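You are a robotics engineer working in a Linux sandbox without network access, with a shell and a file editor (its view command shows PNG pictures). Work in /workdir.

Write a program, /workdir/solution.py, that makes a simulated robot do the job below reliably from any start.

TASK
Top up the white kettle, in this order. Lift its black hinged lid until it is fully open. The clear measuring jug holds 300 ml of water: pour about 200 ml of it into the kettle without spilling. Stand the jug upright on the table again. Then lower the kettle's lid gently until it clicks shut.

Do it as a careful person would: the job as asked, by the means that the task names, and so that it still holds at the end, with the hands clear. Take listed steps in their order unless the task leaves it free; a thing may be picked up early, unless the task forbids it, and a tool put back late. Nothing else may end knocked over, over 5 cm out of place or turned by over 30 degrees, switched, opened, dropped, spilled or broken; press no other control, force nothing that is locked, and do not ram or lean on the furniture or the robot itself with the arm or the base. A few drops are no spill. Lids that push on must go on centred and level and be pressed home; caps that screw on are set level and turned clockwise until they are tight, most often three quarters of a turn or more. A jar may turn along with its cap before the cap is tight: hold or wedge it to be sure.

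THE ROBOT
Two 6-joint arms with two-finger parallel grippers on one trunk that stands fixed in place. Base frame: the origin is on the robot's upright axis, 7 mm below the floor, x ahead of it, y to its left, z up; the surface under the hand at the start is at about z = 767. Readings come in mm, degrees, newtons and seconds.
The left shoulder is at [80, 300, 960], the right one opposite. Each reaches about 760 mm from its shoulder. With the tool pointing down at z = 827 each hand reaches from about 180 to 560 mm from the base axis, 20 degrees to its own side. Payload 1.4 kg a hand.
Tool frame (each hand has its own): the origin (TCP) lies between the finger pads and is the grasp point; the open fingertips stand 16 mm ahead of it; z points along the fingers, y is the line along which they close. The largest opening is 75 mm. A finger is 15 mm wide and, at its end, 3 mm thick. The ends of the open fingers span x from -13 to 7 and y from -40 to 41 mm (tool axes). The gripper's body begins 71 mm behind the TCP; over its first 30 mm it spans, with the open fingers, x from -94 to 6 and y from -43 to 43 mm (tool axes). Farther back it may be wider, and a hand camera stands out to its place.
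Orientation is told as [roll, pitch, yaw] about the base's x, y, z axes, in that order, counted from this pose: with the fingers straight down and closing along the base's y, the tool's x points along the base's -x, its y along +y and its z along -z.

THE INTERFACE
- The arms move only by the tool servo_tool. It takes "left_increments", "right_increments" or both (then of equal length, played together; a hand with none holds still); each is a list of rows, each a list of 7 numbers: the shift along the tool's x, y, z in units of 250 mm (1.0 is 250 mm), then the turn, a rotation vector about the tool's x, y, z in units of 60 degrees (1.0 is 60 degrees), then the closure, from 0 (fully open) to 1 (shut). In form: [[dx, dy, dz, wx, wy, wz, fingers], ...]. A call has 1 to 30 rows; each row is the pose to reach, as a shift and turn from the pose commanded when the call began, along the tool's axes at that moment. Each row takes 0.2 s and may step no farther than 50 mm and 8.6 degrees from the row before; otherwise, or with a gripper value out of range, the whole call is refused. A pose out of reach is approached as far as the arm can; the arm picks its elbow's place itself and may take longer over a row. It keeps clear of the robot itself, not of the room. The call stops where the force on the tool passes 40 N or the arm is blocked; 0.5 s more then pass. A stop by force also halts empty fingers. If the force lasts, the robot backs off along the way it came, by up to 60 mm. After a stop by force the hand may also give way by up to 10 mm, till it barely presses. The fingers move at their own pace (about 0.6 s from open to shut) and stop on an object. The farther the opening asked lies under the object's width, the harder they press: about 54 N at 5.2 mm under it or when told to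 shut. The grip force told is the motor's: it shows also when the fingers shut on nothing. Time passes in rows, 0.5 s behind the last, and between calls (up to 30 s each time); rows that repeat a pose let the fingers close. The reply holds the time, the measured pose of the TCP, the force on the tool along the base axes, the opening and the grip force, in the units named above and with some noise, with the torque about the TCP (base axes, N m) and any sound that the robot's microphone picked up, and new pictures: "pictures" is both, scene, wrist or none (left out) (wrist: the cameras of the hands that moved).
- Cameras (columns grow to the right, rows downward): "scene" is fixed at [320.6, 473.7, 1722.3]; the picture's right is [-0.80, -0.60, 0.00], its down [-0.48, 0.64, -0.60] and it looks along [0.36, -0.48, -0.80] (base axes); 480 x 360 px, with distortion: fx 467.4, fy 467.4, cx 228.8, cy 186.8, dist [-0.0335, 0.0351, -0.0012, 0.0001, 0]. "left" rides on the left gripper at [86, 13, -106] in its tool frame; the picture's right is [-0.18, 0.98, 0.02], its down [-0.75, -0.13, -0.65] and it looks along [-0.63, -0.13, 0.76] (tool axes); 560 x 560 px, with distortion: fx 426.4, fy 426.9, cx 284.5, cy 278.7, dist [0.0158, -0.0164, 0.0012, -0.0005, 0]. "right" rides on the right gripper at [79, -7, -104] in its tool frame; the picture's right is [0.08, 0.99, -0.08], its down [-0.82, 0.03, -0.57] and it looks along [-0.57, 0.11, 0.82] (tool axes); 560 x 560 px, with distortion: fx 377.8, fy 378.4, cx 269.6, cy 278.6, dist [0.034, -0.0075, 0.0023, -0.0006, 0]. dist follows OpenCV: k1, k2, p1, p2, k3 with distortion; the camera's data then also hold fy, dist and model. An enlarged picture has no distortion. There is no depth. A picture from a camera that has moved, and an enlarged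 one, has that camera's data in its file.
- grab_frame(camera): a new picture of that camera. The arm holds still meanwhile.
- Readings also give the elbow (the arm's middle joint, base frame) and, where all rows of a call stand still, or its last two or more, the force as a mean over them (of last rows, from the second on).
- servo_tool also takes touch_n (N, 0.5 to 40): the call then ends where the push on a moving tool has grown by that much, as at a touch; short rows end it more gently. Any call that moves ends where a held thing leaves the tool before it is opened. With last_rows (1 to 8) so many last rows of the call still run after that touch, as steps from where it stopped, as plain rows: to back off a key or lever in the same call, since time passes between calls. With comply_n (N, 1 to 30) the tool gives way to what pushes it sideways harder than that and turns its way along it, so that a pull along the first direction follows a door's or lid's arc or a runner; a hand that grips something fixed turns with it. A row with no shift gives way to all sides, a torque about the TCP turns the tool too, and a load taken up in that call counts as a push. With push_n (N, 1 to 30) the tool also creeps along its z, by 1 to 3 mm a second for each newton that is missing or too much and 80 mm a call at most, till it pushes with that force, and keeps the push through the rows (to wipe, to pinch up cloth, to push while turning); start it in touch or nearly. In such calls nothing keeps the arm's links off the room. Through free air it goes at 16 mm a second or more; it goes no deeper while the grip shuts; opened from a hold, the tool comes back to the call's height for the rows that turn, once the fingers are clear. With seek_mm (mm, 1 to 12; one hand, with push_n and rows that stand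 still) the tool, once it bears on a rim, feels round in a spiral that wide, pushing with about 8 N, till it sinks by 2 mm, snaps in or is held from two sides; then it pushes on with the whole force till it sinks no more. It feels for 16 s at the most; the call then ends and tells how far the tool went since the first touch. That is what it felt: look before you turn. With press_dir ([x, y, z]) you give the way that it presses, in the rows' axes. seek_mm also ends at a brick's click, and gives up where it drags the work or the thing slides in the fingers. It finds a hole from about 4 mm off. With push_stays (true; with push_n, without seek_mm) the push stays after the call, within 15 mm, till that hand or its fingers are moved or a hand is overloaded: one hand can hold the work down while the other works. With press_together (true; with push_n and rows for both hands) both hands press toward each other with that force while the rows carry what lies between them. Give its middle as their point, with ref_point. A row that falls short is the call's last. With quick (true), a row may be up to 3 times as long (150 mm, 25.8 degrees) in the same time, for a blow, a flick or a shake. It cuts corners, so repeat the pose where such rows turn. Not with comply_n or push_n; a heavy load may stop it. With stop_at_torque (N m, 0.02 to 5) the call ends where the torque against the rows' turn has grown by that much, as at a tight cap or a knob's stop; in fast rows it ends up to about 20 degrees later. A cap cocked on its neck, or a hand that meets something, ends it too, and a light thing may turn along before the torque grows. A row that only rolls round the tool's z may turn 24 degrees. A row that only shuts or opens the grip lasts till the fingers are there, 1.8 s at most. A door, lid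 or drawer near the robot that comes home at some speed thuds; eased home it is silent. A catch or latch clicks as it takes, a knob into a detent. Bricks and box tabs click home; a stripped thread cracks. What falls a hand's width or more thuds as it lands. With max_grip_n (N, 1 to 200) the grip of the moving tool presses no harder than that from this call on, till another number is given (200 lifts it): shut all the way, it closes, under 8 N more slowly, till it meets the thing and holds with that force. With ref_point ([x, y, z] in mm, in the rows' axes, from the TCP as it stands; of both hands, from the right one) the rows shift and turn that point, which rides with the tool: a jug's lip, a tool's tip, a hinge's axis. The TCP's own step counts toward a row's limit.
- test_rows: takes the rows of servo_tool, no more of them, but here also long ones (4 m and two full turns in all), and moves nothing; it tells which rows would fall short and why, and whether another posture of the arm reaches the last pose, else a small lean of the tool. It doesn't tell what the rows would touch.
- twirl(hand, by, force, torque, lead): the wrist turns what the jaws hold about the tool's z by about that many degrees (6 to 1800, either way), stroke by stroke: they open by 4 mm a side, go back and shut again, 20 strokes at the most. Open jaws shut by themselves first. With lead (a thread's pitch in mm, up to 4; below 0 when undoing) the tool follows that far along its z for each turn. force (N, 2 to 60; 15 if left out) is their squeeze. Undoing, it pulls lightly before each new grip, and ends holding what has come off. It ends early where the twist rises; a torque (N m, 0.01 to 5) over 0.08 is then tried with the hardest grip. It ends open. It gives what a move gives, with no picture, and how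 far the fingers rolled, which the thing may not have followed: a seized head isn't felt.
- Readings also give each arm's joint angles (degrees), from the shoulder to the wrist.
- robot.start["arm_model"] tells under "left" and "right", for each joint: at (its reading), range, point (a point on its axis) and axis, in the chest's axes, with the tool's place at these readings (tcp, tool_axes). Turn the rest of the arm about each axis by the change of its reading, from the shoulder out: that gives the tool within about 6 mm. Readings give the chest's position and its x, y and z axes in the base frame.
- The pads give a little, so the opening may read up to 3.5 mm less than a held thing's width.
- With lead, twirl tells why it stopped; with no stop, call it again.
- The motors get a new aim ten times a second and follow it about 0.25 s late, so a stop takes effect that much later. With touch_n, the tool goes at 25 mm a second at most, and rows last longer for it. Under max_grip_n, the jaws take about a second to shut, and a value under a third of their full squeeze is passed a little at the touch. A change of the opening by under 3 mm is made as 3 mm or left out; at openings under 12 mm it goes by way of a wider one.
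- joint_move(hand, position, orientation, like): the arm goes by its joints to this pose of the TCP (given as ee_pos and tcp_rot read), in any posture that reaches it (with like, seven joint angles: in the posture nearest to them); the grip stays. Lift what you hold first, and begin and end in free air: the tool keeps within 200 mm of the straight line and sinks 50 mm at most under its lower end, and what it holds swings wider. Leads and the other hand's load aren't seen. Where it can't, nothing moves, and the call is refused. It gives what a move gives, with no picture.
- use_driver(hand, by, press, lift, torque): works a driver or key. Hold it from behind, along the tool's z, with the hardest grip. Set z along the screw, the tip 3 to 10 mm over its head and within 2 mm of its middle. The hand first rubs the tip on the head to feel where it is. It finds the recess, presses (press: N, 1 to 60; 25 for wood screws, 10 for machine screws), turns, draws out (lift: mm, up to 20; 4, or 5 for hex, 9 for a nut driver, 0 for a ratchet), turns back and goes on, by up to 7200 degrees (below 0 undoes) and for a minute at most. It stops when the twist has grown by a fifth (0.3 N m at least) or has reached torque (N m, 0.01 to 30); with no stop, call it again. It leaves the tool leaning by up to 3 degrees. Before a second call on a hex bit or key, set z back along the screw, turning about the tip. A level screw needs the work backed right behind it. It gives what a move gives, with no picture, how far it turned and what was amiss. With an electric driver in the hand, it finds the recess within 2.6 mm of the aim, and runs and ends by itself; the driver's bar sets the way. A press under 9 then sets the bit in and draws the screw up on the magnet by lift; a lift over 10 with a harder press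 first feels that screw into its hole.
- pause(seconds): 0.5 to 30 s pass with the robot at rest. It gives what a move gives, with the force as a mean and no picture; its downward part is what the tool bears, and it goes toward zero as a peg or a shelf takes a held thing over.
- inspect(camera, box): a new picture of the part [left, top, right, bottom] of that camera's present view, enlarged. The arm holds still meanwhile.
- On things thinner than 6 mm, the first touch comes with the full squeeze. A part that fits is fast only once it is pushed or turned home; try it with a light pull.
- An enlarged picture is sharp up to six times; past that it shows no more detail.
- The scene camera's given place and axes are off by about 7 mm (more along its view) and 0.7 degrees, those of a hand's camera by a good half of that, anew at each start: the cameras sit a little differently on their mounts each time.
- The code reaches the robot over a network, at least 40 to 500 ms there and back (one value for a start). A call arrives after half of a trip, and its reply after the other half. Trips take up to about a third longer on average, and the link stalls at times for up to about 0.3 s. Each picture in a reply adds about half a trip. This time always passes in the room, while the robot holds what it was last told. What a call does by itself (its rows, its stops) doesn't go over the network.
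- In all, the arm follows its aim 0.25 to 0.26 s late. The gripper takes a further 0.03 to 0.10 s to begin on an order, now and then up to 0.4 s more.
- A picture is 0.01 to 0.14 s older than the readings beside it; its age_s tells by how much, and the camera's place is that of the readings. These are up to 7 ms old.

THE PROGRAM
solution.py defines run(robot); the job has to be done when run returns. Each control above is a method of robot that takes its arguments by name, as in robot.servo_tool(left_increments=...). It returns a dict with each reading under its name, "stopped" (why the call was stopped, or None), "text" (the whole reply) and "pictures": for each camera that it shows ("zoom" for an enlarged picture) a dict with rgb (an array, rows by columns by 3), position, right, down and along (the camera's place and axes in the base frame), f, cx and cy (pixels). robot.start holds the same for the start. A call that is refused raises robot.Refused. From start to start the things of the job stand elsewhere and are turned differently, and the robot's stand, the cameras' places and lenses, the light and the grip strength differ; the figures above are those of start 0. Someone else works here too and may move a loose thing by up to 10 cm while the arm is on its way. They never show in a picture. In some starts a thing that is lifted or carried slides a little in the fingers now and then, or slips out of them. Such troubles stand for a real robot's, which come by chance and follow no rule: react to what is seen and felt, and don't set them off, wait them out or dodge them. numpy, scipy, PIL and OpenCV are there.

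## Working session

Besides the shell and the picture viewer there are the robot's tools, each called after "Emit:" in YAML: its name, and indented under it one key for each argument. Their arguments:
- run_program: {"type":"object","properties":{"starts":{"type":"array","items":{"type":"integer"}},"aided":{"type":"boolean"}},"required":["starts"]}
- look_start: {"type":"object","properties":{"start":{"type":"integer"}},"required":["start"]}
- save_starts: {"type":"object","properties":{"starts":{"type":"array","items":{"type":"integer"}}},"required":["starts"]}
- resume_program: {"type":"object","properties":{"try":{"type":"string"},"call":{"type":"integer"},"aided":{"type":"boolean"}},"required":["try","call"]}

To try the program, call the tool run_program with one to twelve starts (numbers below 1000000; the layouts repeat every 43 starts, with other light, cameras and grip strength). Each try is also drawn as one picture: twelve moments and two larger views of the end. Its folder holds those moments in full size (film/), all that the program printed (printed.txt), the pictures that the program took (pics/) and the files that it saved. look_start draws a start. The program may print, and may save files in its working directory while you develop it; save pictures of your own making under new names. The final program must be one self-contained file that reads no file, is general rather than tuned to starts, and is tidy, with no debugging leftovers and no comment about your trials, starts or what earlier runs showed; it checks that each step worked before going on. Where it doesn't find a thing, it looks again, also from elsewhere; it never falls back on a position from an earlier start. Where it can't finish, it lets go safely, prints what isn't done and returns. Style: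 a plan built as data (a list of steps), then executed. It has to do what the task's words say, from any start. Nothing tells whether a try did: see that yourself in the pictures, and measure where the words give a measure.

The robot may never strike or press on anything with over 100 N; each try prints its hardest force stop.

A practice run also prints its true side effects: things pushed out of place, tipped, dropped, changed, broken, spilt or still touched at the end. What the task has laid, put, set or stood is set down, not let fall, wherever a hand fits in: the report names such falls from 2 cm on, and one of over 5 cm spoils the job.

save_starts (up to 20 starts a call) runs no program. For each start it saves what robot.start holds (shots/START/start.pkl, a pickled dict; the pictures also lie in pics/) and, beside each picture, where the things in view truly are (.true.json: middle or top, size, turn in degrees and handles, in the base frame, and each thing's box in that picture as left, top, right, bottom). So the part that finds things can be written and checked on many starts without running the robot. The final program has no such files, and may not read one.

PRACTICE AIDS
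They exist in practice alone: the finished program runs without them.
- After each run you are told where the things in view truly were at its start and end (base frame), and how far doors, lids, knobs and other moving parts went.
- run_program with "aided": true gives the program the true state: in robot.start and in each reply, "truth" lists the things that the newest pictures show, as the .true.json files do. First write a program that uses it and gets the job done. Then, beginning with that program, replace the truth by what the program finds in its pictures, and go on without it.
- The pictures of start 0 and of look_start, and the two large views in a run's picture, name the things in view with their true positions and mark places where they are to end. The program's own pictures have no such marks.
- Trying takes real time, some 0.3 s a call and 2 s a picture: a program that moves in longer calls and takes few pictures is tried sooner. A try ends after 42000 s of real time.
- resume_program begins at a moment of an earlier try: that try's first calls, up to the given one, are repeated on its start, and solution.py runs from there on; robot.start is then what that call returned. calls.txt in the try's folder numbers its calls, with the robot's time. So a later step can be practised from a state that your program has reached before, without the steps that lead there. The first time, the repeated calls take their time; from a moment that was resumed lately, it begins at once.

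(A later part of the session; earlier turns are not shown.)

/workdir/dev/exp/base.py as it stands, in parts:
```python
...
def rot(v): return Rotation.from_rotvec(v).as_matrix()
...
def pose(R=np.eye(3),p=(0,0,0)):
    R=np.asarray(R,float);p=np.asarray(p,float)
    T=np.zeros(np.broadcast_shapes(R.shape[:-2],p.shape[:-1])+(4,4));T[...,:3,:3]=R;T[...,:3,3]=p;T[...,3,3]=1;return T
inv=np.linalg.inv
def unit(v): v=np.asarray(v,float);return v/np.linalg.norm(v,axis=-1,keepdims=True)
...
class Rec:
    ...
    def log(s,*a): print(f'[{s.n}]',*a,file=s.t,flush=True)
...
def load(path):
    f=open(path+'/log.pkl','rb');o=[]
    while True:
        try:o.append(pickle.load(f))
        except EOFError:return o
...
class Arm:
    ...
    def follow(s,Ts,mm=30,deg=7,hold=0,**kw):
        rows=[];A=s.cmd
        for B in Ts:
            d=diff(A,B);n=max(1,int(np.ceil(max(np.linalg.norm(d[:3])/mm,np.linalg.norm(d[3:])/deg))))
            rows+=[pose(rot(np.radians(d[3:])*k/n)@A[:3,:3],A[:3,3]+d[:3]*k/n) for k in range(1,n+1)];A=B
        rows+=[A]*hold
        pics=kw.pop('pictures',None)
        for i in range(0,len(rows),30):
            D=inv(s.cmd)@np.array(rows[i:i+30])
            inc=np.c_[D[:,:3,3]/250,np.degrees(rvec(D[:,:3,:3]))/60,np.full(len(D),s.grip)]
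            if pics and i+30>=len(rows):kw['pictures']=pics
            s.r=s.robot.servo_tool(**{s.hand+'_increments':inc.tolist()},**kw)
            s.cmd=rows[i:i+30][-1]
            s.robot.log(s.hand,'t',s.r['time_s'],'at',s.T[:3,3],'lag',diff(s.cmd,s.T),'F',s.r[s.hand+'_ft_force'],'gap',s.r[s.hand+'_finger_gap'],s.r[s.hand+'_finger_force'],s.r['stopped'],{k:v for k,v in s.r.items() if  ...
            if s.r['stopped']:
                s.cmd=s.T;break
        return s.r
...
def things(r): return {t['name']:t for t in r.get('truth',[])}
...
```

View /workdir/dev/a.png

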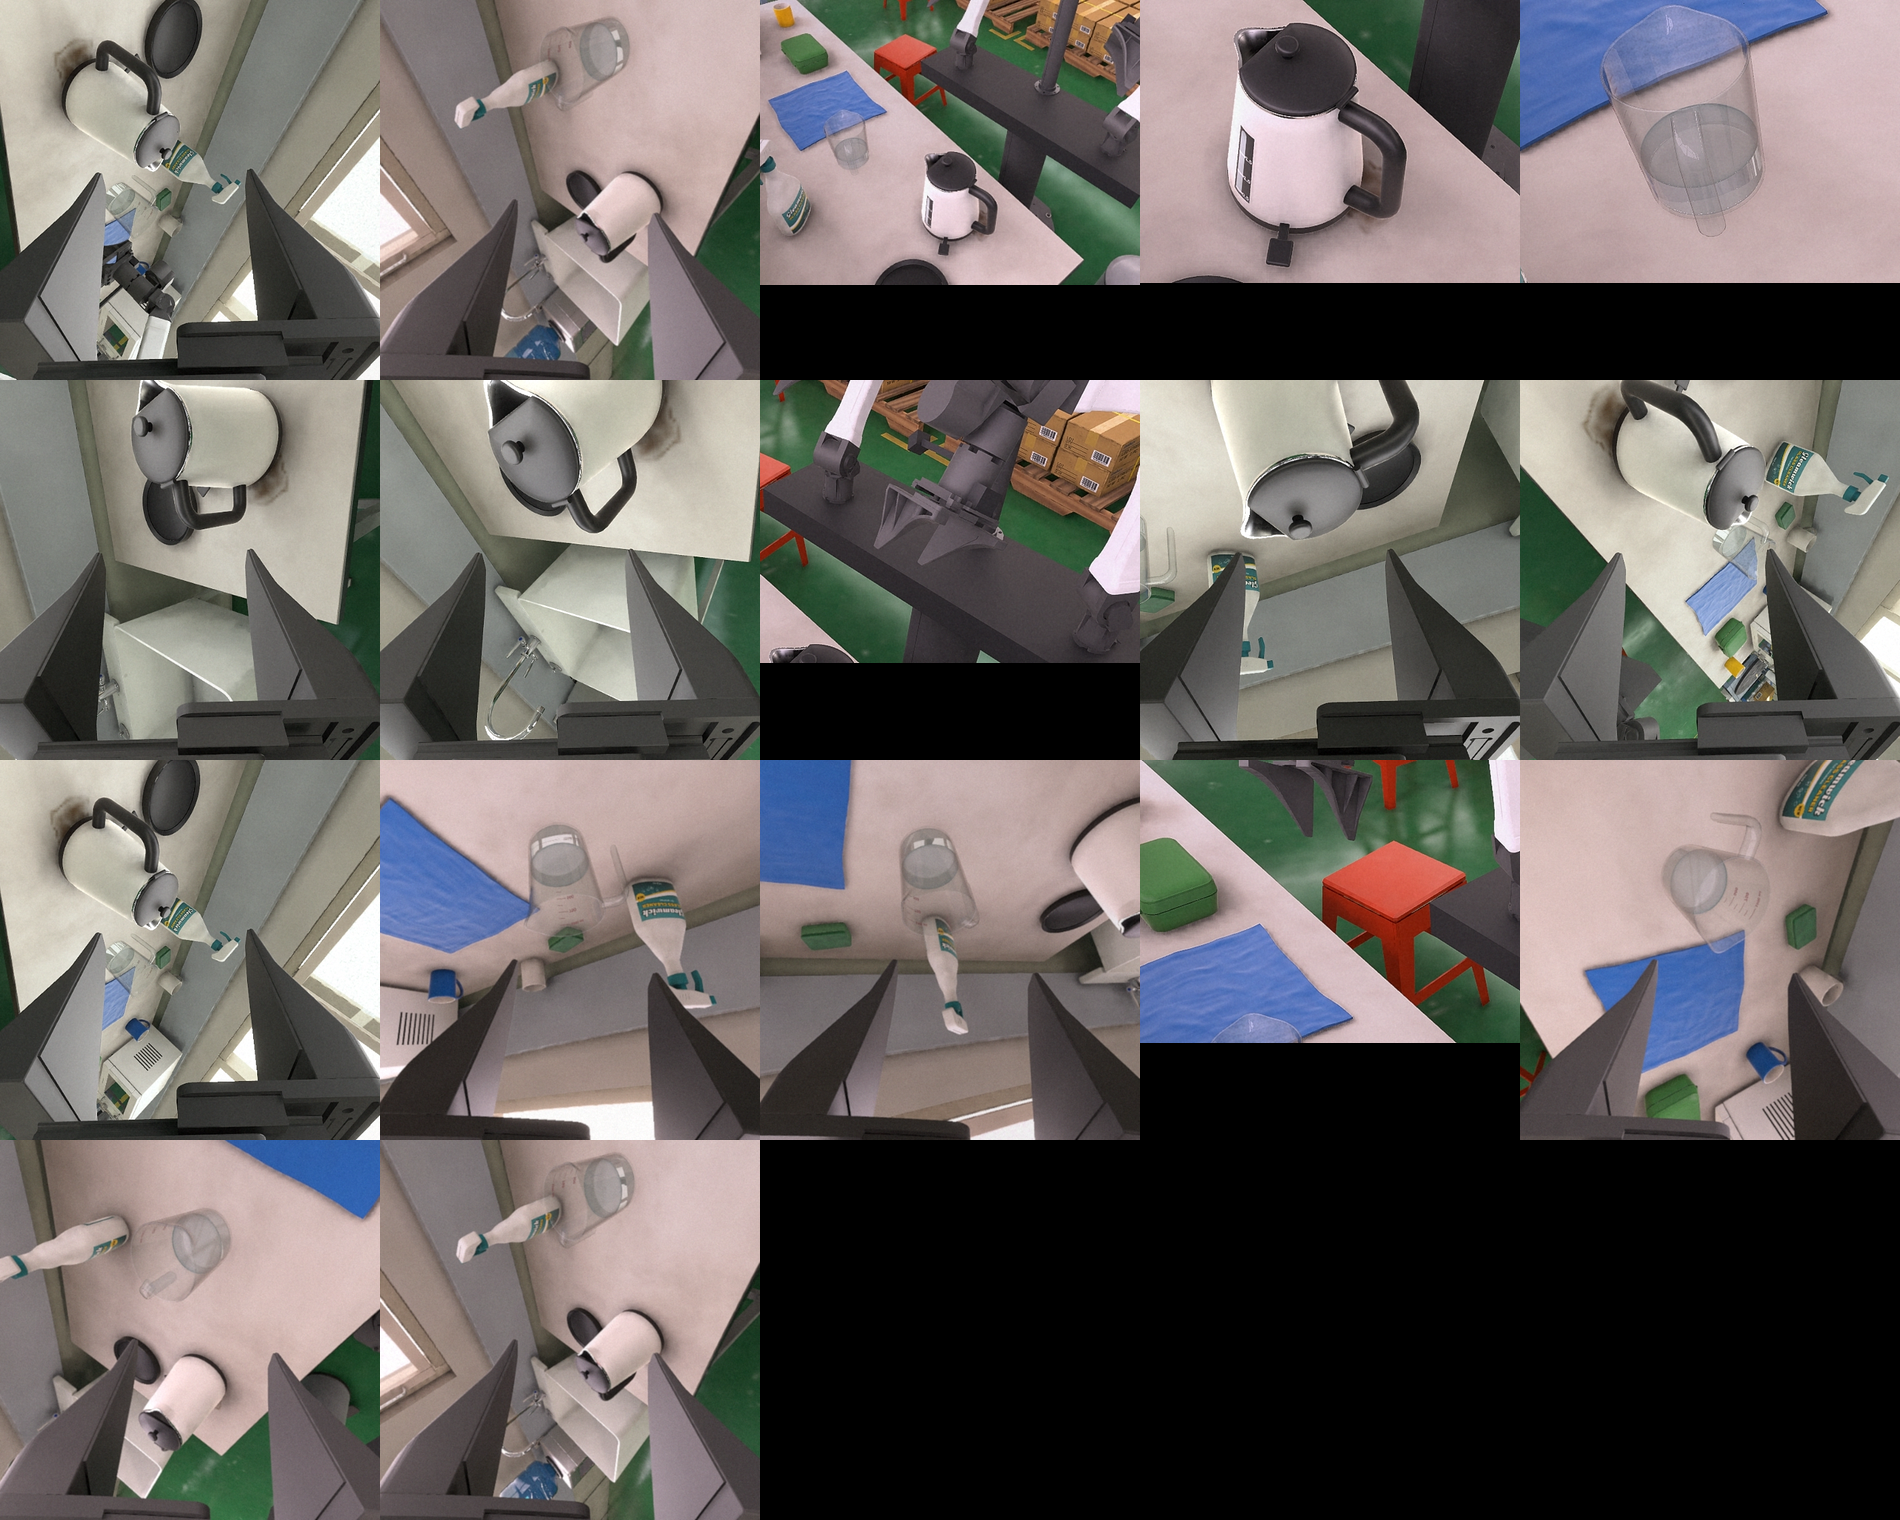

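```bash
cd /workdir/dev/exp; cat > rect.py <<'E'
from base import *
def proj(p,X):
    d=X-p['position'];z=d@p['along'];return np.stack([p['cx']+p['f']*(d@p['right'])/z,p['cy']+p.get('fy',p['f'])*(d@p['down'])/z],-1)
def frame(t,off):
    T=pose(rot([0,0,np.radians(t['yaw'])]),[*t['centre'][:2],t['foot_top_z'][0]]);return T@pose(p=[off,0,0])
def rect(p,T,o,u,v,ur,vr,s=3):
    U,V=np.meshgrid(np.arange(ur[0],ur[1],1/s),np.arange(vr[1],vr[0],-1/s))
    X=np.array(o)+U[...,None]*u+V[...,None]*v;X=X@T[:3,:3].T+T[:3,3];q=proj(p,X).astype('f')
    im=cv2.remap(p['rgb'],q[...,0],q[...,1],cv2.INTER_CUBIC)
    for a in range(-200,300,20):
        for b in range(-200,300,20):
            cv2.circle(im,(int((a-ur[0])*s),int((vr[1]-b)*s)),2 if a*b==0 else 1,(255,0,0),-1)
    return im
if __name__=='__main__':
    ims=[]
    for s in [3,59,40]:
        L=load(f'/workdir/runs/006_start{s}');T=things(L[0][2]);Z=[r['pictures']['zoom'] for k,a,r in L if k=='inspect']
        K=frame(T['kettle'],-31.5);J=frame(T['measuring jug'],-16.5)
        a=rect(Z[0],K,[0,0,0],[1,0,0],[0,0,1],(-100,160),(-20,240),2)
        b=rect(Z[0],K,[0,0,198],[1,0,0],[0,1,0],(-100,100),(-130,130),2)
        c=rect(Z[1],J,[0,0,0],[1,0,0],[0,0,1],(-90,130),(-60,200),2)
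        d=rect(Z[1],J,[0,0,145],[1,0,0],[0,1,0],(-90,130),(-130,130),2)
        ims.append(np.hstack([a,b,c,d]))
    cv2.imwrite('../a.png',np.vstack(ims)[...,::-1])
E
python3 rect.py
```

```text
(no output)
```

View /workdir/dev/a.png

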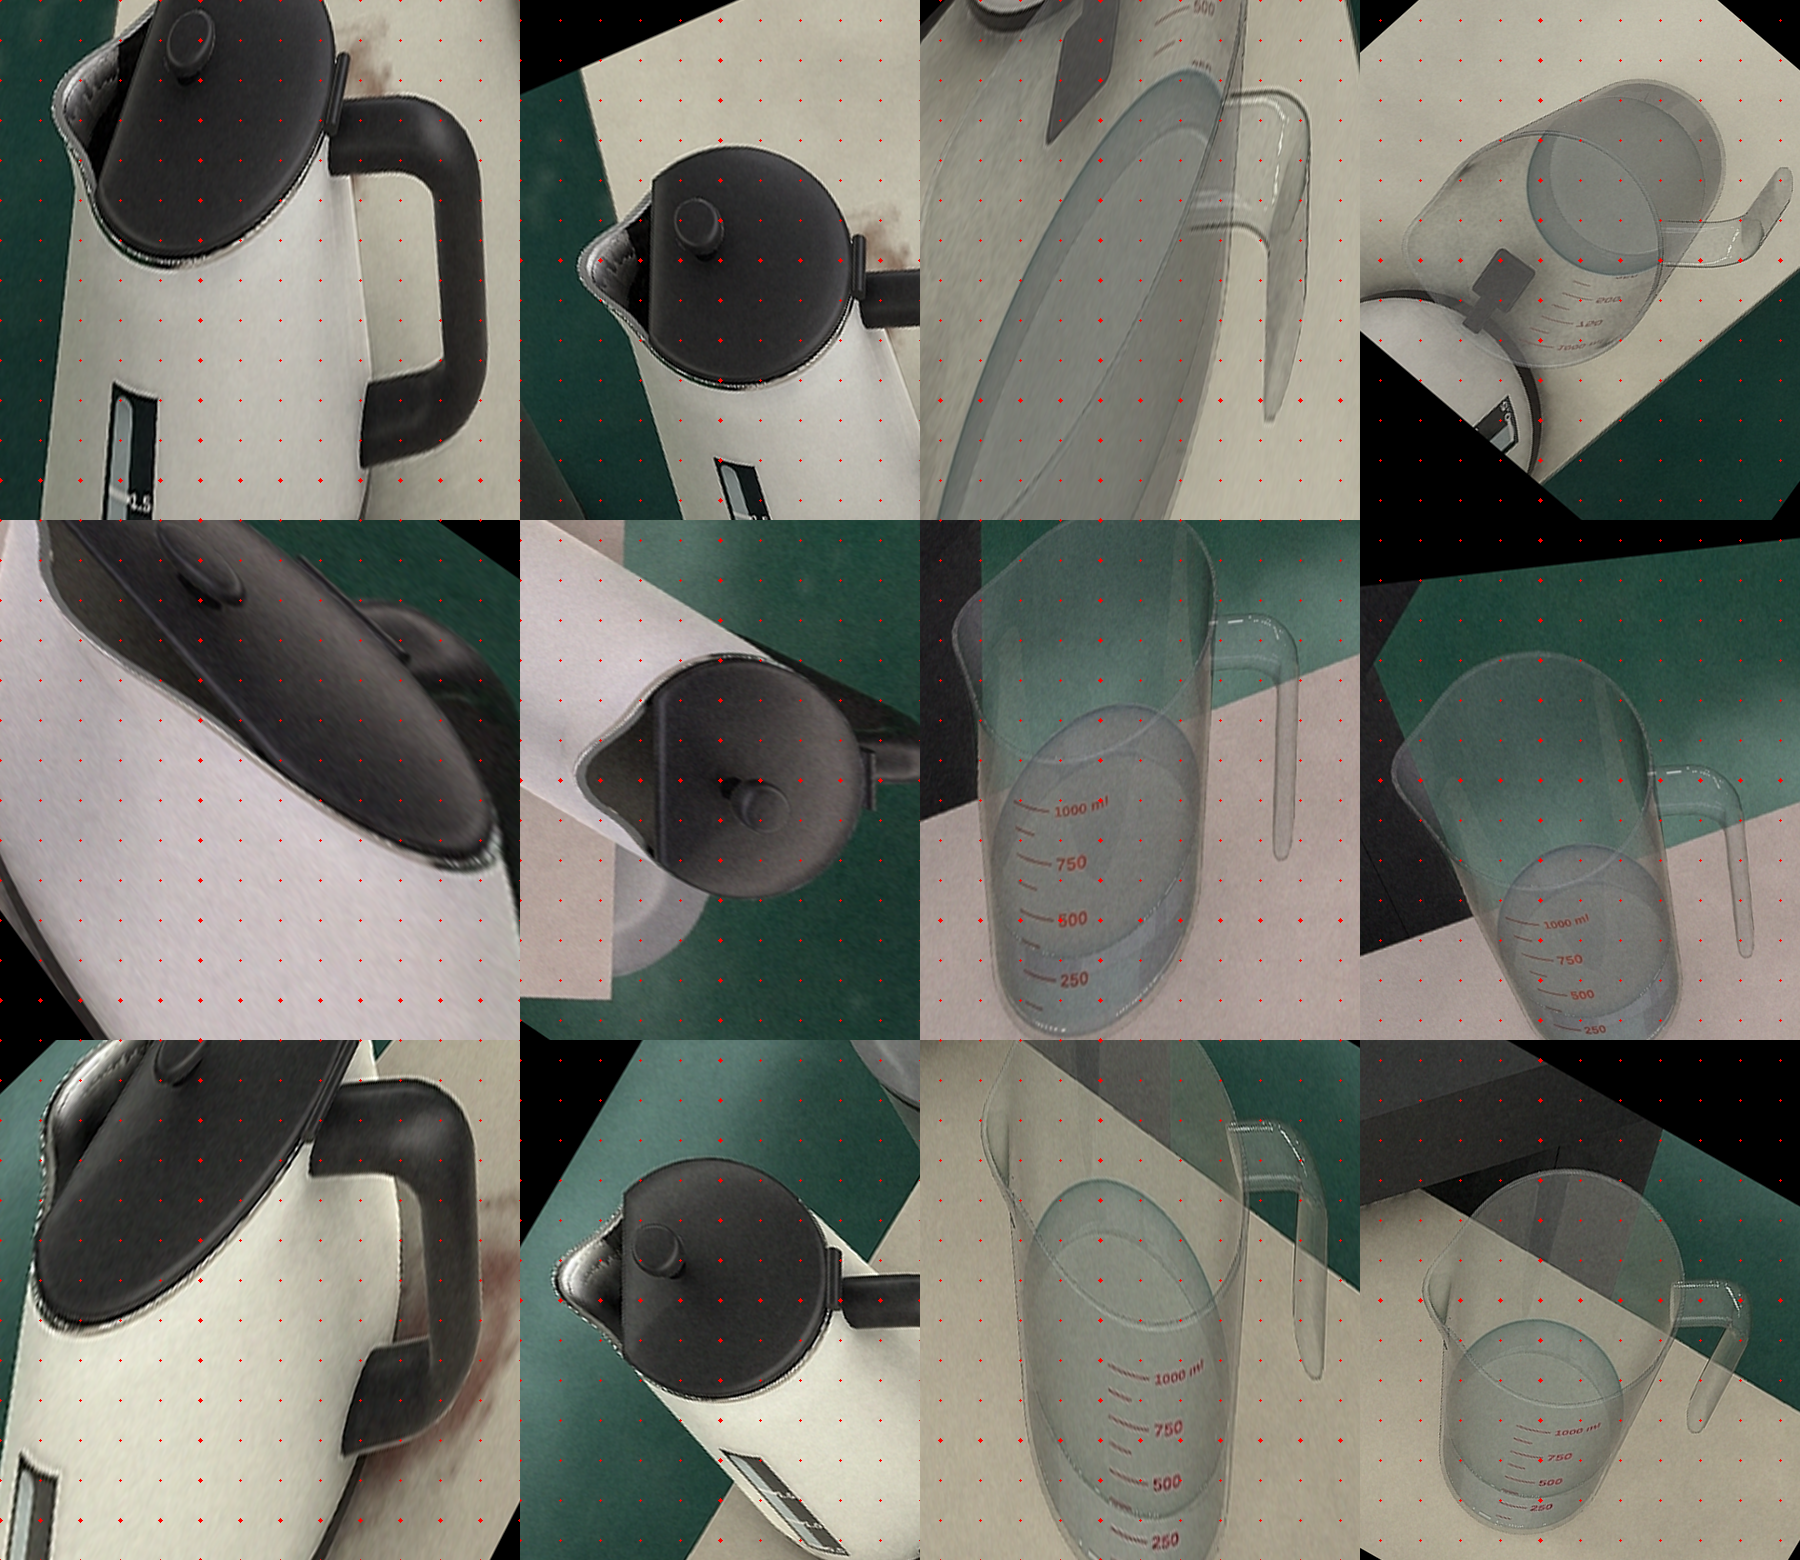

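```bash
cd /workdir/dev/exp; cat > vis.py <<'E'
from base import *
def apply(T,X): return X@T[:3,:3].T+T[:3,3]
def nudge(x,about=(0,0,0)):
    R=rot(np.radians(x[3:6]));return pose(R,np.asarray(about)-R@about+x[:3])
class View:
    def __init__(s,p):
        s.T=pose(np.stack([p['right'],p['down'],p['along']],1),p['position']);s.T[:3,:3]=Rotation.from_matrix(s.T[:3,:3]).as_matrix()
        s.f=np.array([p['f'],p.get('fy',p['f'])]);s.c=np.array([p['cx'],p['cy']]);rgb=p['rgb']
        if 'dist' in p:
            K=np.array([[s.f[0],0,s.c[0]],[0,s.f[1],s.c[1]],[0,0,1]])
            m=cv2.initUndistortRectifyMap(K,np.array(p['dist']),None,K,rgb.shape[1::-1],cv2.CV_32FC1)
            rgb=cv2.remap(rgb,*m,cv2.INTER_CUBIC,borderMode=cv2.BORDER_REPLICATE)
        s.rgb=rgb;s.size=np.array(rgb.shape[1::-1]);s.log=cv2.GaussianBlur(np.log(rgb.astype('f')+40),(0,0),0.7)
    def px(s,Xc): return Xc[...,:2]/np.maximum(Xc[...,2:],1)*s.f+s.c
def ring(r,z,a0=0,a1=360,n=48,spout=0,width=20,x=0,dz=0,pw=2):
    a=np.linspace(a0,a1,n+1);g=np.exp(-np.abs((a%360-180)/width)**pw);r=r+spout*g;a=np.radians(a)
    return np.c_[x+r*np.cos(a),r*np.sin(a),z+dz*g]
def line(a,b,n): return np.linspace(a,b,n+1)
def flanks(r,z,eye,x=0):
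    k=np.gradient(r,z);ex=eye[0]-x;d=np.arccos(np.clip((r-k*(z-eye[2]))/np.hypot(ex,eye[1]),-1,1));f=np.arctan2(eye[1],ex)
    return [np.c_[x+r*np.cos(f+s*d),r*np.sin(f+s*d),z][::s] for s in (1,-1)]
def bend(a,b,c,r,n=4):
    a,b,c=map(np.array,(a,b,c));t=np.linspace(0,1,n+1)[:,None]
    return b+(1-t)**2*r*unit(a-b)+t**2*r*unit(c-b)
def tube(xz,thick,wide,eye,pw=2):
    P=np.insert(xz,1,0,axis=1);t=unit(np.gradient(P,axis=0));m=unit(np.cross(t,eye-P));Y=np.array([0,1.,0]);u=np.cross(t,Y)
    a=thick*(m*u).sum(1,keepdims=True);b=wide*m[:,1:2];N=(abs(a)**pw+abs(b)**pw)**(1/pw)
    o=thick*np.sign(a)*abs(a/N)**(pw-1)*u+wide*np.sign(b)*abs(b/N)**(pw-1)*Y
    return [P+o,(P-o)[::-1]]
KP=dict(lr=59,lz=198,ch=-40,chz=199,rr=60,rz=195,sp=18,sw=18,sdz=0,spw=2,r0=77,r1=70.5,r2=60.5,br=78,bz=10,br0=77,bz0=0.5,hz0=174,hx1=126,hz1=174,hx2=131,hz2=52,hz3=50,hr1=25,hr2=20,ht=11,hw=12.5,wa=-90,ww=10,wz0=40,wz1=150,kx=-13,kr=12,kz=224,swa=-59,swr0=92,swr1=115,sww=11,swz=24)
def kettle(eye,P=KP):
    globals().update({'_'+k:v for k,v in P.items()})
    prof=np.poly1d(np.polyfit([15,100,190],[_r0,_r1,_r2],2))
    C=[];a=np.degrees(np.arccos(_ch/_lr));L=ring(_lr,_lz,-a,a,40)
    C+=[(L,1,'lid'),(line(L[-1],L[0],10)+[0,0,_chz-_lz],0,'chord')]
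    C+=[(ring(_rr,_rz,138,222,16,_sp,_sw,dz=_sdz,pw=_spw),0,'spout')]
    z=np.linspace(15,170,17);C+=[(c,0,'flank') for c in flanks(prof(z),z,eye)]
    C+=[(ring(_br,_bz,n=60)[::-1],1,'band'),(ring(_br0,_bz0,n=60),1,'foot')]
    b1=bend((60,_hz0),(_hx1,_hz1),(_hx2,_hz2),_hr1);b2=bend((_hx1,_hz1),(_hx2,_hz2),(75,_hz3),_hr2)
    xz=np.vstack([line((68,_hz0),b1[0],4)[:-1],b1,line(b1[-1],b2[0],8)[1:-1],b2,line(b2[-1],(80,_hz3),4)[1:]])
    C+=[(c,1,'handle') for c in tube(xz,_ht,_hw,eye)]
    def wall(s,z):
        r=prof(z)+0.5;a=np.radians(_wa)+s/70;return np.c_[r*np.cos(a),r*np.sin(a),z]
    W=[(-_ww,_wz0),(_ww,_wz0),(_ww,_wz1),(-_ww,_wz1),(-_ww,_wz0)]
    C+=[(wall(*line(W[i],W[i+1],[2,10][i%2]).T),1,'window') for i in range(4)]
    C+=[(ring(_kr,_kz,n=14,x=_kx),0,'knob')]
    W=[(_swr0,-_sww,_swz),(_swr1,-_sww,_swz),(_swr1,_sww,_swz),(_swr0,_sww,_swz)]
    C+=[(line(W[i],W[i+1],3)@rot([0,0,np.radians(_swa)]).T,1,'switch') for i in range(3)]
    A,B,pol,name=pack(C);M=(A+B)/2
    R=M[:,None]+unit(eye-M)[:,None]*np.arange(6,200,8)[:,None]
    hid=((np.hypot(R[...,0],R[...,1])<prof(R[...,2])-1)&(R[...,2]<196)).any(1)
    face=(unit(M*[1,1,0])*unit(eye-M)).sum(1)
    hid|=np.isin(name,['window','band','foot'])&(face<0.15)
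    return A,B,pol,name,~hid
def pack(C):
    return np.vstack([c[0][:-1] for c in C]),np.vstack([c[0][1:] for c in C]),np.concatenate([[c[1]]*(len(c[0])-1) for c in C]),np.concatenate([[c[2]]*(len(c[0])-1) for c in C])
JP=dict(rr=59.5,rz=144.5,sp=12,sw=20,sdz=0,spw=2,r0=51.5,r1=59.5,br=50.5,bz=1,ir=48.5,iz=4,wr=51,wz=42,hz0=129,hx1=97,hz1=129,hx2=94,hz2=30,hr=16,ht=4,hw=10)
def jug(eye,P=JP):
    globals().update({'_'+k:v for k,v in P.items()})
    C=[(ring(_rr,_rz,n=60,spout=_sp,width=_sw,dz=_sdz,pw=_spw),0,'rim'),(ring(_br,_bz,n=36),0,'foot'),(ring(_ir,_iz,n=36),0,'floor'),(ring(_wr,_wz,n=40),1,'water')]
    C+=[(c,0,'flank') for c in flanks(np.linspace(_r0,_r1,15),np.linspace(8,135,15),eye)]
    b1=bend((60,_hz0),(_hx1,_hz1),(_hx2,_hz2),_hr,3)
    xz=np.vstack([line((61,_hz0),b1[0],3)[:-1],b1,line(b1[-1],(_hx2,_hz2+4),11)[1:]])
    C+=[(c,0,'handle') for c in tube(xz,_ht,_hw,eye,1.5)]
    A,B,pol,name=pack(C);M=(A+B)/2
    face=(unit(M*[1,1,0])*unit(eye-M)).sum(1)
    return A,B,pol,name,~((name=='foot')&(face<0))
def edges(view,a,b,pol,L):
    "edge candidates across segments a-b: offsets, strengths"
    t=b-a;n=unit(t+1e-9)[:,::-1]*[-1,1];s=np.arange(-L-1,L+1.1,.5)
    G=((a+b)/2)[:,None,None]+np.linspace(-.4,.4,7)[:,None,None]*t[:,None,None]+s[:,None]*n[:,None,None]
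    G=G.reshape(-1,len(s),2).astype('f')
    I=cv2.remap(view.log,G,None,cv2.INTER_LINEAR,borderMode=cv2.BORDER_REPLICATE).reshape(len(a),7,len(s),3).mean(1)
    D=I[:,2:]-I[:,:-2];g=np.sqrt((D**2).mean(2));g=np.where(pol[:,None]*D.sum(2)<0,0,g)
    l,m,r=g[:,:-2],g[:,1:-1],g[:,2:];pk=(m>l)&(m>=r)
    off=s[2:-2]+.25*np.where(pk,(r-l)/(2*m-l-r+1e-9),0)
    return n,off,m*pk
def assign(off,st,d,sig,g0):
    st=st**2/(st**2+g0**2)
    w=st*np.exp(-.5*((off-d[:,None])/sig)**2);W=w.sum(1)
    return (w*off).sum(1)/(W+1e-9),W/(W+.15),w.max(1)
def fit(view,model,T,about,prior,g0,P,x0=None,sigs=(5,3,2,1.3,1,1)):
    "world pose T nudged about point; returns x"
    x=np.zeros(6) if x0 is None else x0.copy();Ci=inv(view.T)
    for sig in sigs:
        M=Ci@nudge(x,about)@T;A,B,pol,name,vis=model(inv(M)[:3,3],P)
        a,b=view.px(apply(M,A)),view.px(apply(M,B));c=(a+b)/2;vis=vis&(c>3).all(1)&(c<view.size-4).all(1)&(np.linalg.norm(a-b,axis=1)>.5)
        n,off,st=edges(view,a,b,pol,int(3*sig+1));mid=(A+B)/2;c=view.px(apply(M,mid))
        J=np.stack([((view.px(apply(Ci@nudge(x+e,about)@T,mid))-c)*n).sum(1)/.01 for e in np.eye(6)*.01],1)
        dx=np.zeros(6)
        for it in range(6):
            y,w,q=assign(off,st,J@dx,sig,g0);w=w*vis/(sig*2)**2
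            H=J.T@(J*w[:,None])+np.diag(1/prior**2);dx=np.linalg.solve(H,J.T@(w*y)-x/prior**2)
        x=x+dx
    return dict(x=x,score=(q*vis).sum(),frac=(q*vis).sum()/max(vis.sum(),1),J=J,w=w,res=y-J@dx,n=n,H=H,a=a,b=b,vis=vis,q=q,name=name,T=nudge(x,about)@T)
def omaps(view,g0,blur,pre=0):
    I=cv2.GaussianBlur(view.log,(0,0),pre) if pre else view.log
    gx=cv2.Sobel(I,-1,1,0)/8;gy=cv2.Sobel(I,-1,0,1)/8;Z=((gx+1j*gy)**2).mean(2);m=abs(Z);m=m/(m+g0**2);th=np.angle(Z)
    O=np.stack([np.exp(5*(np.cos(th-2*np.pi*k/12)-1)) for k in range(12)]);O=(O-O.mean(0))*m
    return np.stack([cv2.GaussianBlur(o.astype('f'),(0,0),blur) for o in O])
def search(view,model,T,about,prior,g0,P,R=60):
    O=omaps(view,g0,2);Ci=inv(view.T);M=Ci@T;A,B,pol,name,vis=model(inv(M)[:3,3],P)
    a,b=view.px(apply(M,A))[vis],view.px(apply(M,B))[vis];t=b-a;o=np.round((np.arctan2(t[:,1],t[:,0])+np.pi/2)/np.pi*12).astype(int)%12
    g=np.stack(np.meshgrid(np.arange(-R,R+1,2),np.arange(-R,R+1,2)),-1);c=np.round((a+b)/2+g[:,:,None]).astype(int)
    ok=(c>=0).all(-1)&(c<view.size).all(-1);c=np.clip(c,0,view.size-1);S=(O[o,c[...,1],c[...,0]]*ok).sum(-1).astype('f')
    pk=np.argwhere(S==cv2.dilate(S,np.ones((5,5))));pk=sorted(pk,key=lambda p:-S[tuple(p)])[:4]
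    c0=view.px(apply(M,A.mean(0)));J=np.stack([(view.px(apply(Ci@nudge(e,about)@T,A.mean(0)))-c0)/.01 for e in np.eye(6)*.01],1)*prior
    return max((fit(view,model,T,about,prior,g0,P,prior*(np.linalg.pinv(J)@g[tuple(p)])) for p in pk),key=lambda f:f['score'])
def draw(view,f,k=2,crop=True,size=None):
    im=cv2.resize(view.rgb,None,fx=k,fy=k,interpolation=cv2.INTER_CUBIC)
    for a,b,q in zip(f['a'][f['vis']],f['b'][f['vis']],f['q'][f['vis']]):
        a,b=a*.7+b*.3,a*.3+b*.7
        cv2.line(im,tuple((((a+.5)*k-.5)*8).astype(int)),tuple((((b+.5)*k-.5)*8).astype(int)),(0,255,0) if q>.4 else (255,0,0),1,cv2.LINE_AA,3)
    if crop:
        p=f['a'][f['vis']]*k;c=(p.min(0)+p.max(0))/2;h=(p.max(0)-p.min(0)).max()+30;im=cv2.getRectSubPix(im,(int(h),int(h)),tuple(c))
    return cv2.resize(im,(size,size),interpolation=cv2.INTER_AREA) if size else im
def sheet(ims,cols,path='/workdir/dev/a.png'):
    ims=list(ims)+[ims[0]*0]*(-len(ims)%cols);cv2.imwrite(path,np.vstack([np.hstack(ims[i:i+cols]) for i in range(0,len(ims),cols)])[...,::-1])
def frame(t,off):
    return pose(rot([0,0,np.radians(t['yaw'])]),[*t['centre'][:2],t['foot_top_z'][0]])@pose(p=[off,0,0])
E
cat > shape.py <<'E'
from vis import *
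import sys,glob
which=sys.argv[1];model,P,g0,off,nm=(kettle,dict(KP),.03,-31.5,'kettle') if which=='k' else (jug,dict(JP),.01,-15,'measuring jug')
items=[]
for run in sorted(glob.glob('/workdir/runs/006_*')):
    L=load(run);T=frame(things(L[0][2])[nm],off);h='left' if which=='k' else 'right'
    Z=[r['pictures']['zoom'] for k,a,r in L if k=='inspect'];v=View(Z[which=='j'])
    items.append([v,T,v.T[:3,3],np.array([7,7,7,.7,.7,.7]),run])
    for k,a,r in L[1:]:
        if k=='servo_tool' and h in r.get('pictures',{}): items.append([View(r['pictures'][h]),T,np.array(r[h+'_ee_pos']),np.array([12,12,12,3,3,3.]),run])
    items.pop()
F=[search(v,model,T,ab,pr,g0,P) for v,T,ab,pr,_ in items]
print(np.array([f['frac']*100 for f in F]).astype(int))
keys=list(P);P0=dict(P)
sd=np.array([{'br':.05,'bz0':.05,'bz':.05,'spw':.3}.get(k,4.) for k in keys])
if which=='j': sd[keys.index('rz')]=.05
for it in range(14):
    H=np.diag(1/sd**2);g=-np.array([P[k]-P0[k] for k in keys])/sd**2
    for i,(v,T,ab,pr,_) in enumerate(items):
        f=F[i]=fit(v,model,T,ab,pr,g0,P,F[i]['x'],sigs=(3,3) if it<4 else (2,2) if it<8 else (1.5,1)) if it!=7 else search(v,model,T,ab,pr,g0,P)
        if f['frac']<.35: continue
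        M=inv(v.T)@f['T'];eye=inv(M)[:3,3]
        def mid(P): A,B=model(eye,P)[:2];return v.px(apply(M,(A+B)/2))
        c=mid(P);S=np.stack([((mid({**P,k:P[k]+.01})-c)*f['n']).sum(1)/.01 for k in keys],1)
        Sw=S*f['w'][:,None];X=Sw.T@f['J'];H+=Sw.T@S-X@np.linalg.solve(f['H'],X.T);g+=Sw.T@f['res']
    d=np.linalg.solve(H,g)
    for k,e in zip(keys,d):P[k]+=1.3*e
print('dict('+','.join(f'{k}={v:.1f}' for k,v in P.items())+')')
for f,i in zip(F,items): print(i[4][-7:],f['x'],round(f['frac'],2))
N=np.concatenate([f['name'][f['vis']] for f in F]);Q=np.concatenate([f['q'][f['vis']] for f in F]);print({str(n):round(float(Q[N==n].mean()),2) for n in set(N)})
sheet([draw(items[i][0],F[i],3,size=480) for i in [0,2,3,6,8,9,12,14,18,21,24,30]],4)
E
time python3 shape.py k
```

```text
[47 49 48 50 45 48 63 53 51 50 44 61 47 54 51 43 51 42 44 62 51 58 52 55 45 60 41 37 45 65 43 51 53 53 55 49]
dict(lr=59.4,lz=196.6,ch=-42.4,chz=198.6,rr=59.3,rz=194.2,sp=18.0,sw=14.9,sdz=-1.8,spw=1.7,r0=79.6,r1=70.3,r2=60.3,br=78.0,bz=10.0,br0=79.6,bz0=0.5,hz0=176.4,hx1=120.5,hz1=179.9,hx2=128.3,hz2=45.8,hz3=33.1,hr1=30.5,hr2=26.3,ht=10.9,hw=11.3,wa=-96.8,ww=5.8,wz0=40.1,wz1=143.3,kx=-12.7,kr=11.7,kz=222.4,swa=-60.2,swr0=92.0,swr1=126.7,sww=13.2,swz=17.5)
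start20 [ 3.8  4.9  5.5 -0.9  0.5  0.1] 0.76
start20 [-1.9 -2.4  4.8 -1.6 -1.   1.4] 0.71
start20 [-2.7  4.2  3.7 -0.2 -0.6  1.9] 0.73
start20 [-2.4  2.   2.9 -1.2 -0.7  1.3] 0.63
start20 [-1.5 -8.6  8.4 -2.3 -1.6  2.1] 0.76
start20 [ 0.3  1.8  8.6 -0.8 -1.4  2.3] 0.77
start24 [ 2.5 -0.5  1.3  0.7  0.7  0.4] 0.8
start24 [ 2.1 -3.5 -1.2  2.3 -1.5 -1.5] 0.68
start24 [-2.8 -0.1  3.8  0.7 -1.9 -1.3] 0.65
start24 [-4.7  5.7 -5.1  1.1 -3.5 -1.4] 0.67
start24 [-3.  -6.2  7.7  1.2 -1.6 -2.8] 0.61
start24 [-4.4 -0.2  5.3  0.7 -1.9 -2.6] 0.69
_start3 [-3.8 -4.1 -4.5  0.4  0.1 -1. ] 0.85
_start3 [-0.2  2.4 -1.5 -1.2 -2.3 -1.7] 0.69
_start3 [-0.1  4.6  3.2  0.1 -3.7 -0.8] 0.72
_start3 [-1.6 -2.9 10.6 -1.7 -2.9 -1.4] 0.71
_start3 [-0.9 -4.5  9.7  0.1 -2.3 -0.9] 0.64
_start3 [-1.8 -7.5  5.8 -2.1 -2.1 -1.4] 0.62
start40 [ 0.2 -1.6 -7.9  0.9  0.5 -0.5] 0.8
start40 [ 6.1 -3.4  6.4 -3.7 -0.7 -1.6] 0.73
start40 [ 8.8  7.4 12.9 -3.  -1.4  0. ] 0.68
start40 [ 0.6 -4.6 10.  -3.   0.1 -1.9] 0.74
start40 [ 2.3 -5.6 12.9 -3.  -0.6 -0.2] 0.64
start40 [ 2.8 -0.7  8.9 -4.6 -0.8 -0.6] 0.66
start59 [-6.  -3.9 -7.6  0.9  0.   0.2] 0.66
start59 [  3.4   5.2 -19.5   2.2   3.9  -0.3] 0.74
start59 [  9.8   6.6 -12.6   2.1   2.8  -0.1] 0.68
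start59 [  7.2   5.7 -10.    2.    2.9  -0.3] 0.68
start59 [ 3.7  4.7 -3.2  3.6  2.3 -1. ] 0.69
start59 [ 3.4  7.6 -1.5  3.6  2.2 -0.9] 0.78
_start8 [-0.3 -0.4  0.  -0.9  0.2  0.7] 0.82
_start8 [ 4.3 -1.6  0.5 -0.6  0.6 -0.6] 0.74
_start8 [-2.6  1.4  0.9 -0.6 -0.7  0.2] 0.82
_start8 [-1.6 -0.   2.2 -0.4 -0.2  0.1] 0.68
_start8 [ 0.3  1.   3.9 -1.2 -0.1  0.1] 0.74
_start8 [ 1.9  0.2  2.5 -1.  -0.  -0.7] 0.66
{'chord': 0.73, 'foot': 0.81, 'switch': 0.77, 'handle': 0.76, 'flank': 0.64, 'knob': 0.61, 'band': 0.8, 'lid': 0.68, 'window': 0.95, 'spout': 0.65}
real	0m34.363s
user	0m34.361s
sys	0m0.808s
```

View /workdir/dev/a.png

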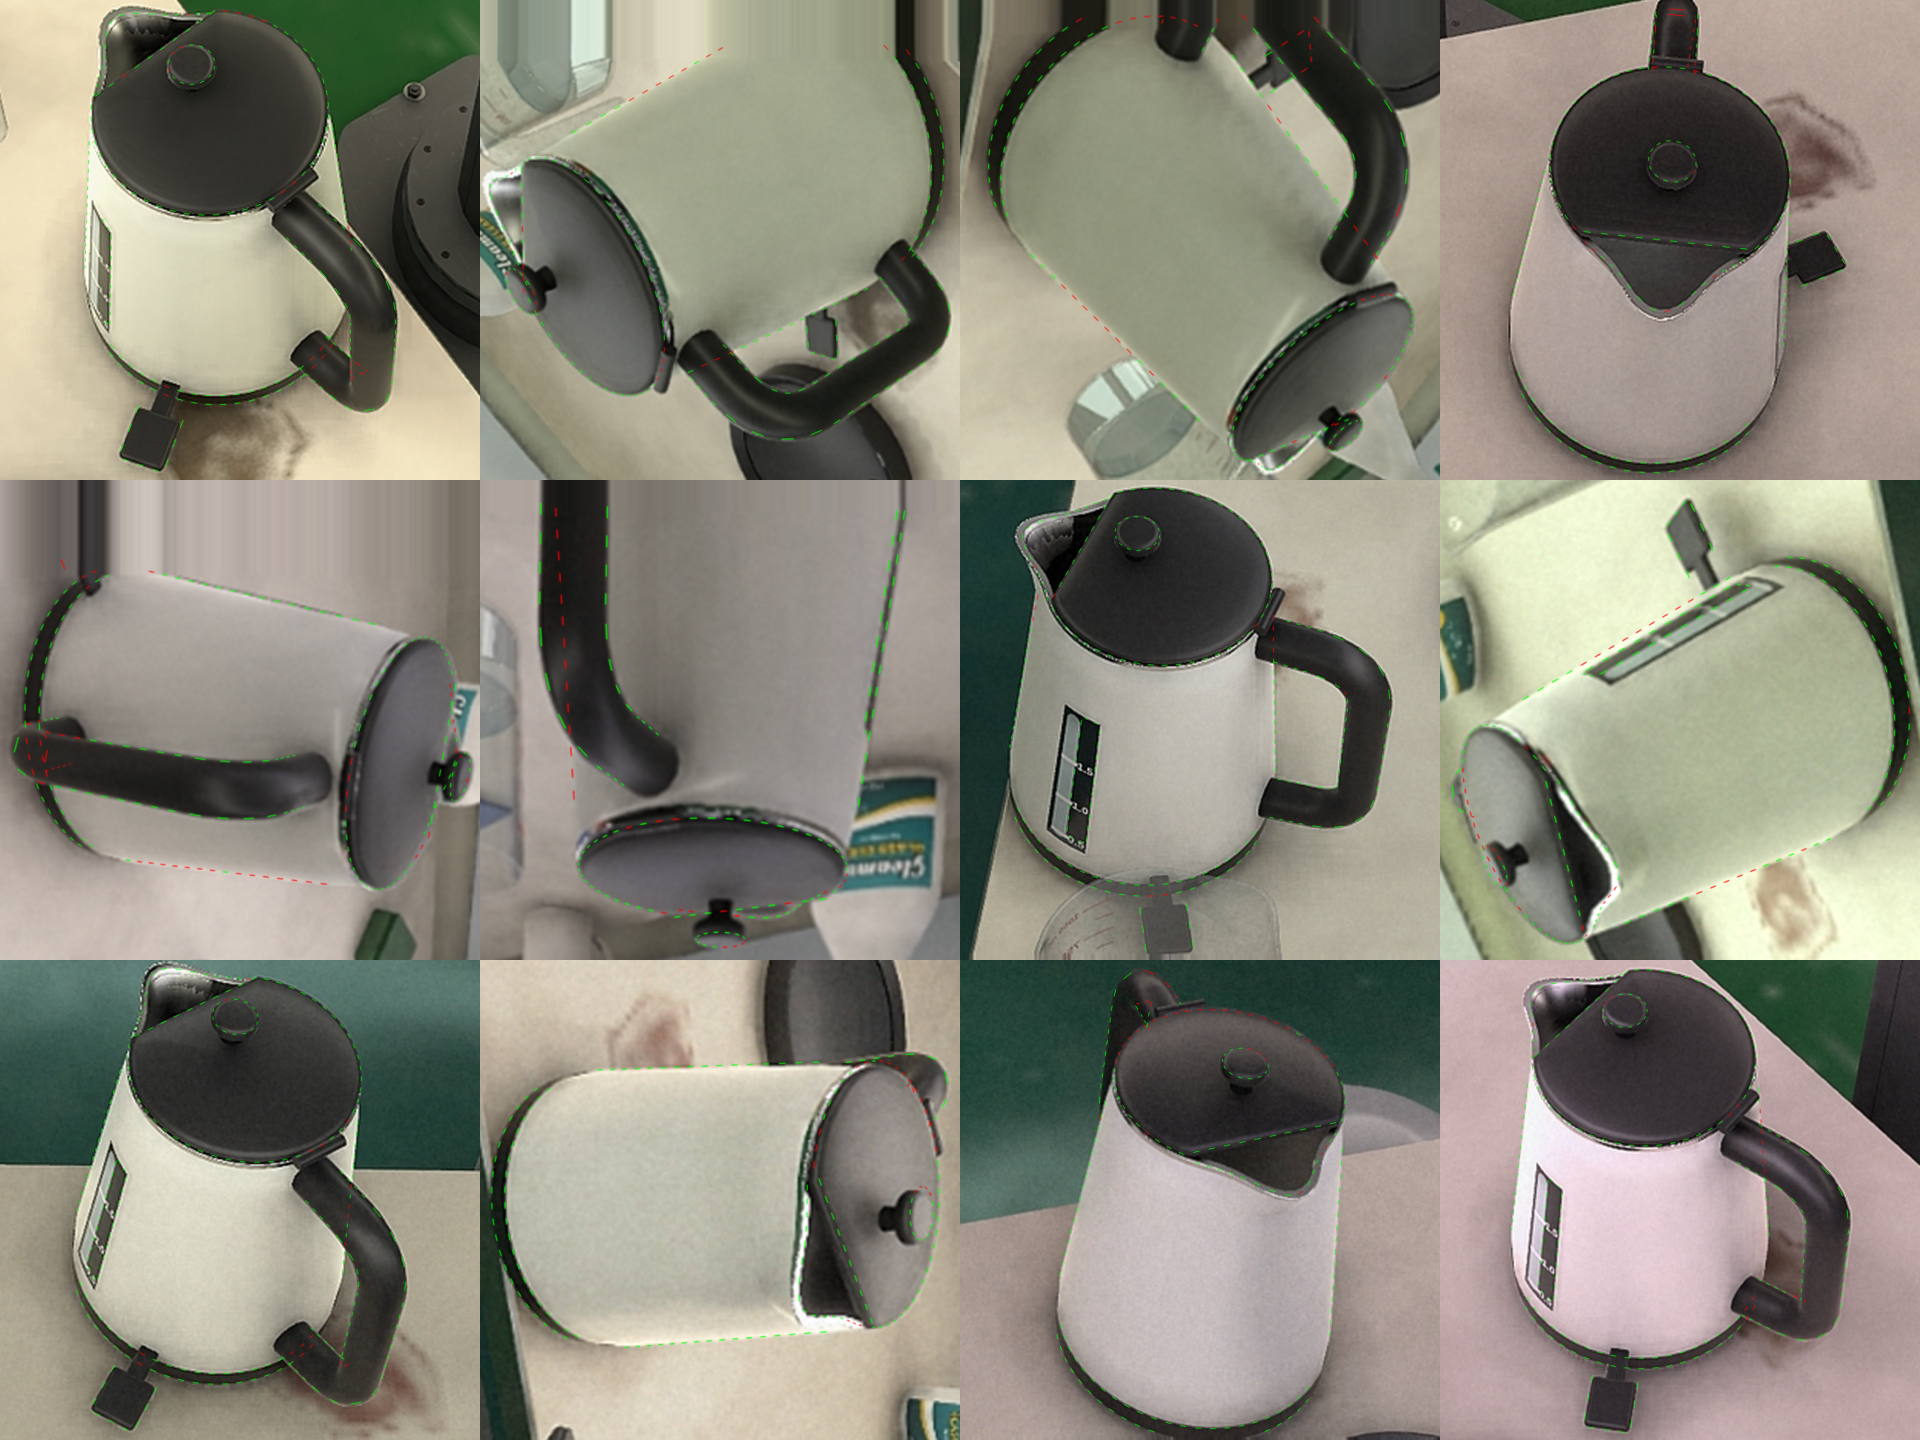

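```bash
cd /workdir/dev/exp; time python3 shape.py j
```

```text
[75 63 64 60 61 63 74 68 70 69 68 69 74 60 64 66 62 65 78 65 65 69 68 70 75 59 55 63 65 62 76 59 65 63 66 64]
dict(rr=59.3,rz=144.5,sp=12.0,sw=17.1,sdz=-0.3,spw=2.0,r0=52.1,r1=59.5,br=50.5,bz=1.0,ir=52.4,iz=6.5,wr=51.5,wz=40.1,hz0=132.6,hx1=97.7,hz1=132.1,hx2=94.6,hz2=30.1,hr=19.4,ht=4.9,hw=11.4)
start20 [ 0.1 -1.3 -2.9 -1.   0.  -0.5] 0.73
start20 [ 4.7  6.1 -5.7  2.6 -1.9 -0.4] 0.72
start20 [ 2.1 10.5  1.   2.1 -1.8 -1.9] 0.7
start20 [ 0.9  2.3 -6.5  3.5 -1.6 -1. ] 0.69
start20 [ 2.6  1.4  2.   3.  -1.9 -2. ] 0.66
start20 [ 1.5  1.5 -5.9  3.4 -1.6 -1.2] 0.7
start24 [-5.3  2.9 -8.6  0.2  0.4 -0.1] 0.74
start24 [ 0.7  2.8 -4.7 -0.7 -2.5 -0.2] 0.73
start24 [-1.9  5.3  1.6  0.  -3.  -0.2] 0.76
start24 [-0.1  7.4  1.2 -0.5 -2.4  1.1] 0.75
start24 [-4.9  5.8 -0.3  0.5 -3.   0.1] 0.79
start24 [-2.1  6.1  2.7  0.1 -3.   0.2] 0.76
_start3 [ 2.7  5.6 -8.4 -0.3  0.1 -0.4] 0.74
_start3 [ 7.5 -2.2 -4.6 -1.2  2.6 -1.1] 0.67
_start3 [ -5.4  -7.5 -10.7  -0.4   2.   -0.3] 0.7
_start3 [-2.9 -9.5 -6.9 -0.7  1.8 -0.7] 0.71
_start3 [  5.4 -13.2  -1.   -2.1  -0.6  -0.4] 0.69
_start3 [ -2.4 -11.9  -7.4  -2.4   0.5  -0.8] 0.74
start40 [ -6.9   6.9 -11.3   0.4   0.3  -0.5] 0.78
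start40 [-0.7  1.6 -4.8 -2.   1.7  1. ] 0.66
start40 [-2.6  0.8  0.3 -1.7 -0.1  0.8] 0.7
start40 [ 8.6 -5.1 -2.3 -1.9  1.3  2. ] 0.69
start40 [ 3.7 -7.1 -0.1 -1.5  0.3  1.3] 0.71
start40 [ 2.6  1.4  0.9 -2.3  0.7  0.5] 0.73
start59 [-7.4  4.3 -9.9  0.3  0.3  0.1] 0.76
start59 [ 6.2 -2.9 -9.6 -0.1  0.4 -1.7] 0.62
start59 [  8.8  -7.9 -16.6  -0.2   0.6  -0.5] 0.65
start59 [  2.2  -5.1 -10.4  -1.    0.5  -0.4] 0.67
start59 [ 3.2  5.5 -4.7 -1.1 -1.4 -1.2] 0.7
start59 [  5.9  -8.  -13.9  -0.2   0.1  -0.4] 0.69
_start8 [ -2.6 -11.9  -6.2  -0.7  -0.2   0.3] 0.76
_start8 [-1.1 -4.3 -2.4 -0.3 -2.9  1.3] 0.74
_start8 [-1.7 10.1  2.9 -1.1 -2.9  0.5] 0.72
_start8 [ 0.3 -4.5 -0.7 -1.3 -3.3  1.2] 0.72
_start8 [-0.4  5.3  6.4 -1.4 -2.5 -0. ] 0.74
_start8 [-0.8 -4.3  4.1 -0.9 -2.7  1.5] 0.71
{'rim': 0.65, 'handle': 0.82, 'water': 0.81, 'floor': 0.59, 'foot': 0.67, 'flank': 0.8}
real	0m16.770s
user	0m16.649s
sys	0m0.618s
```

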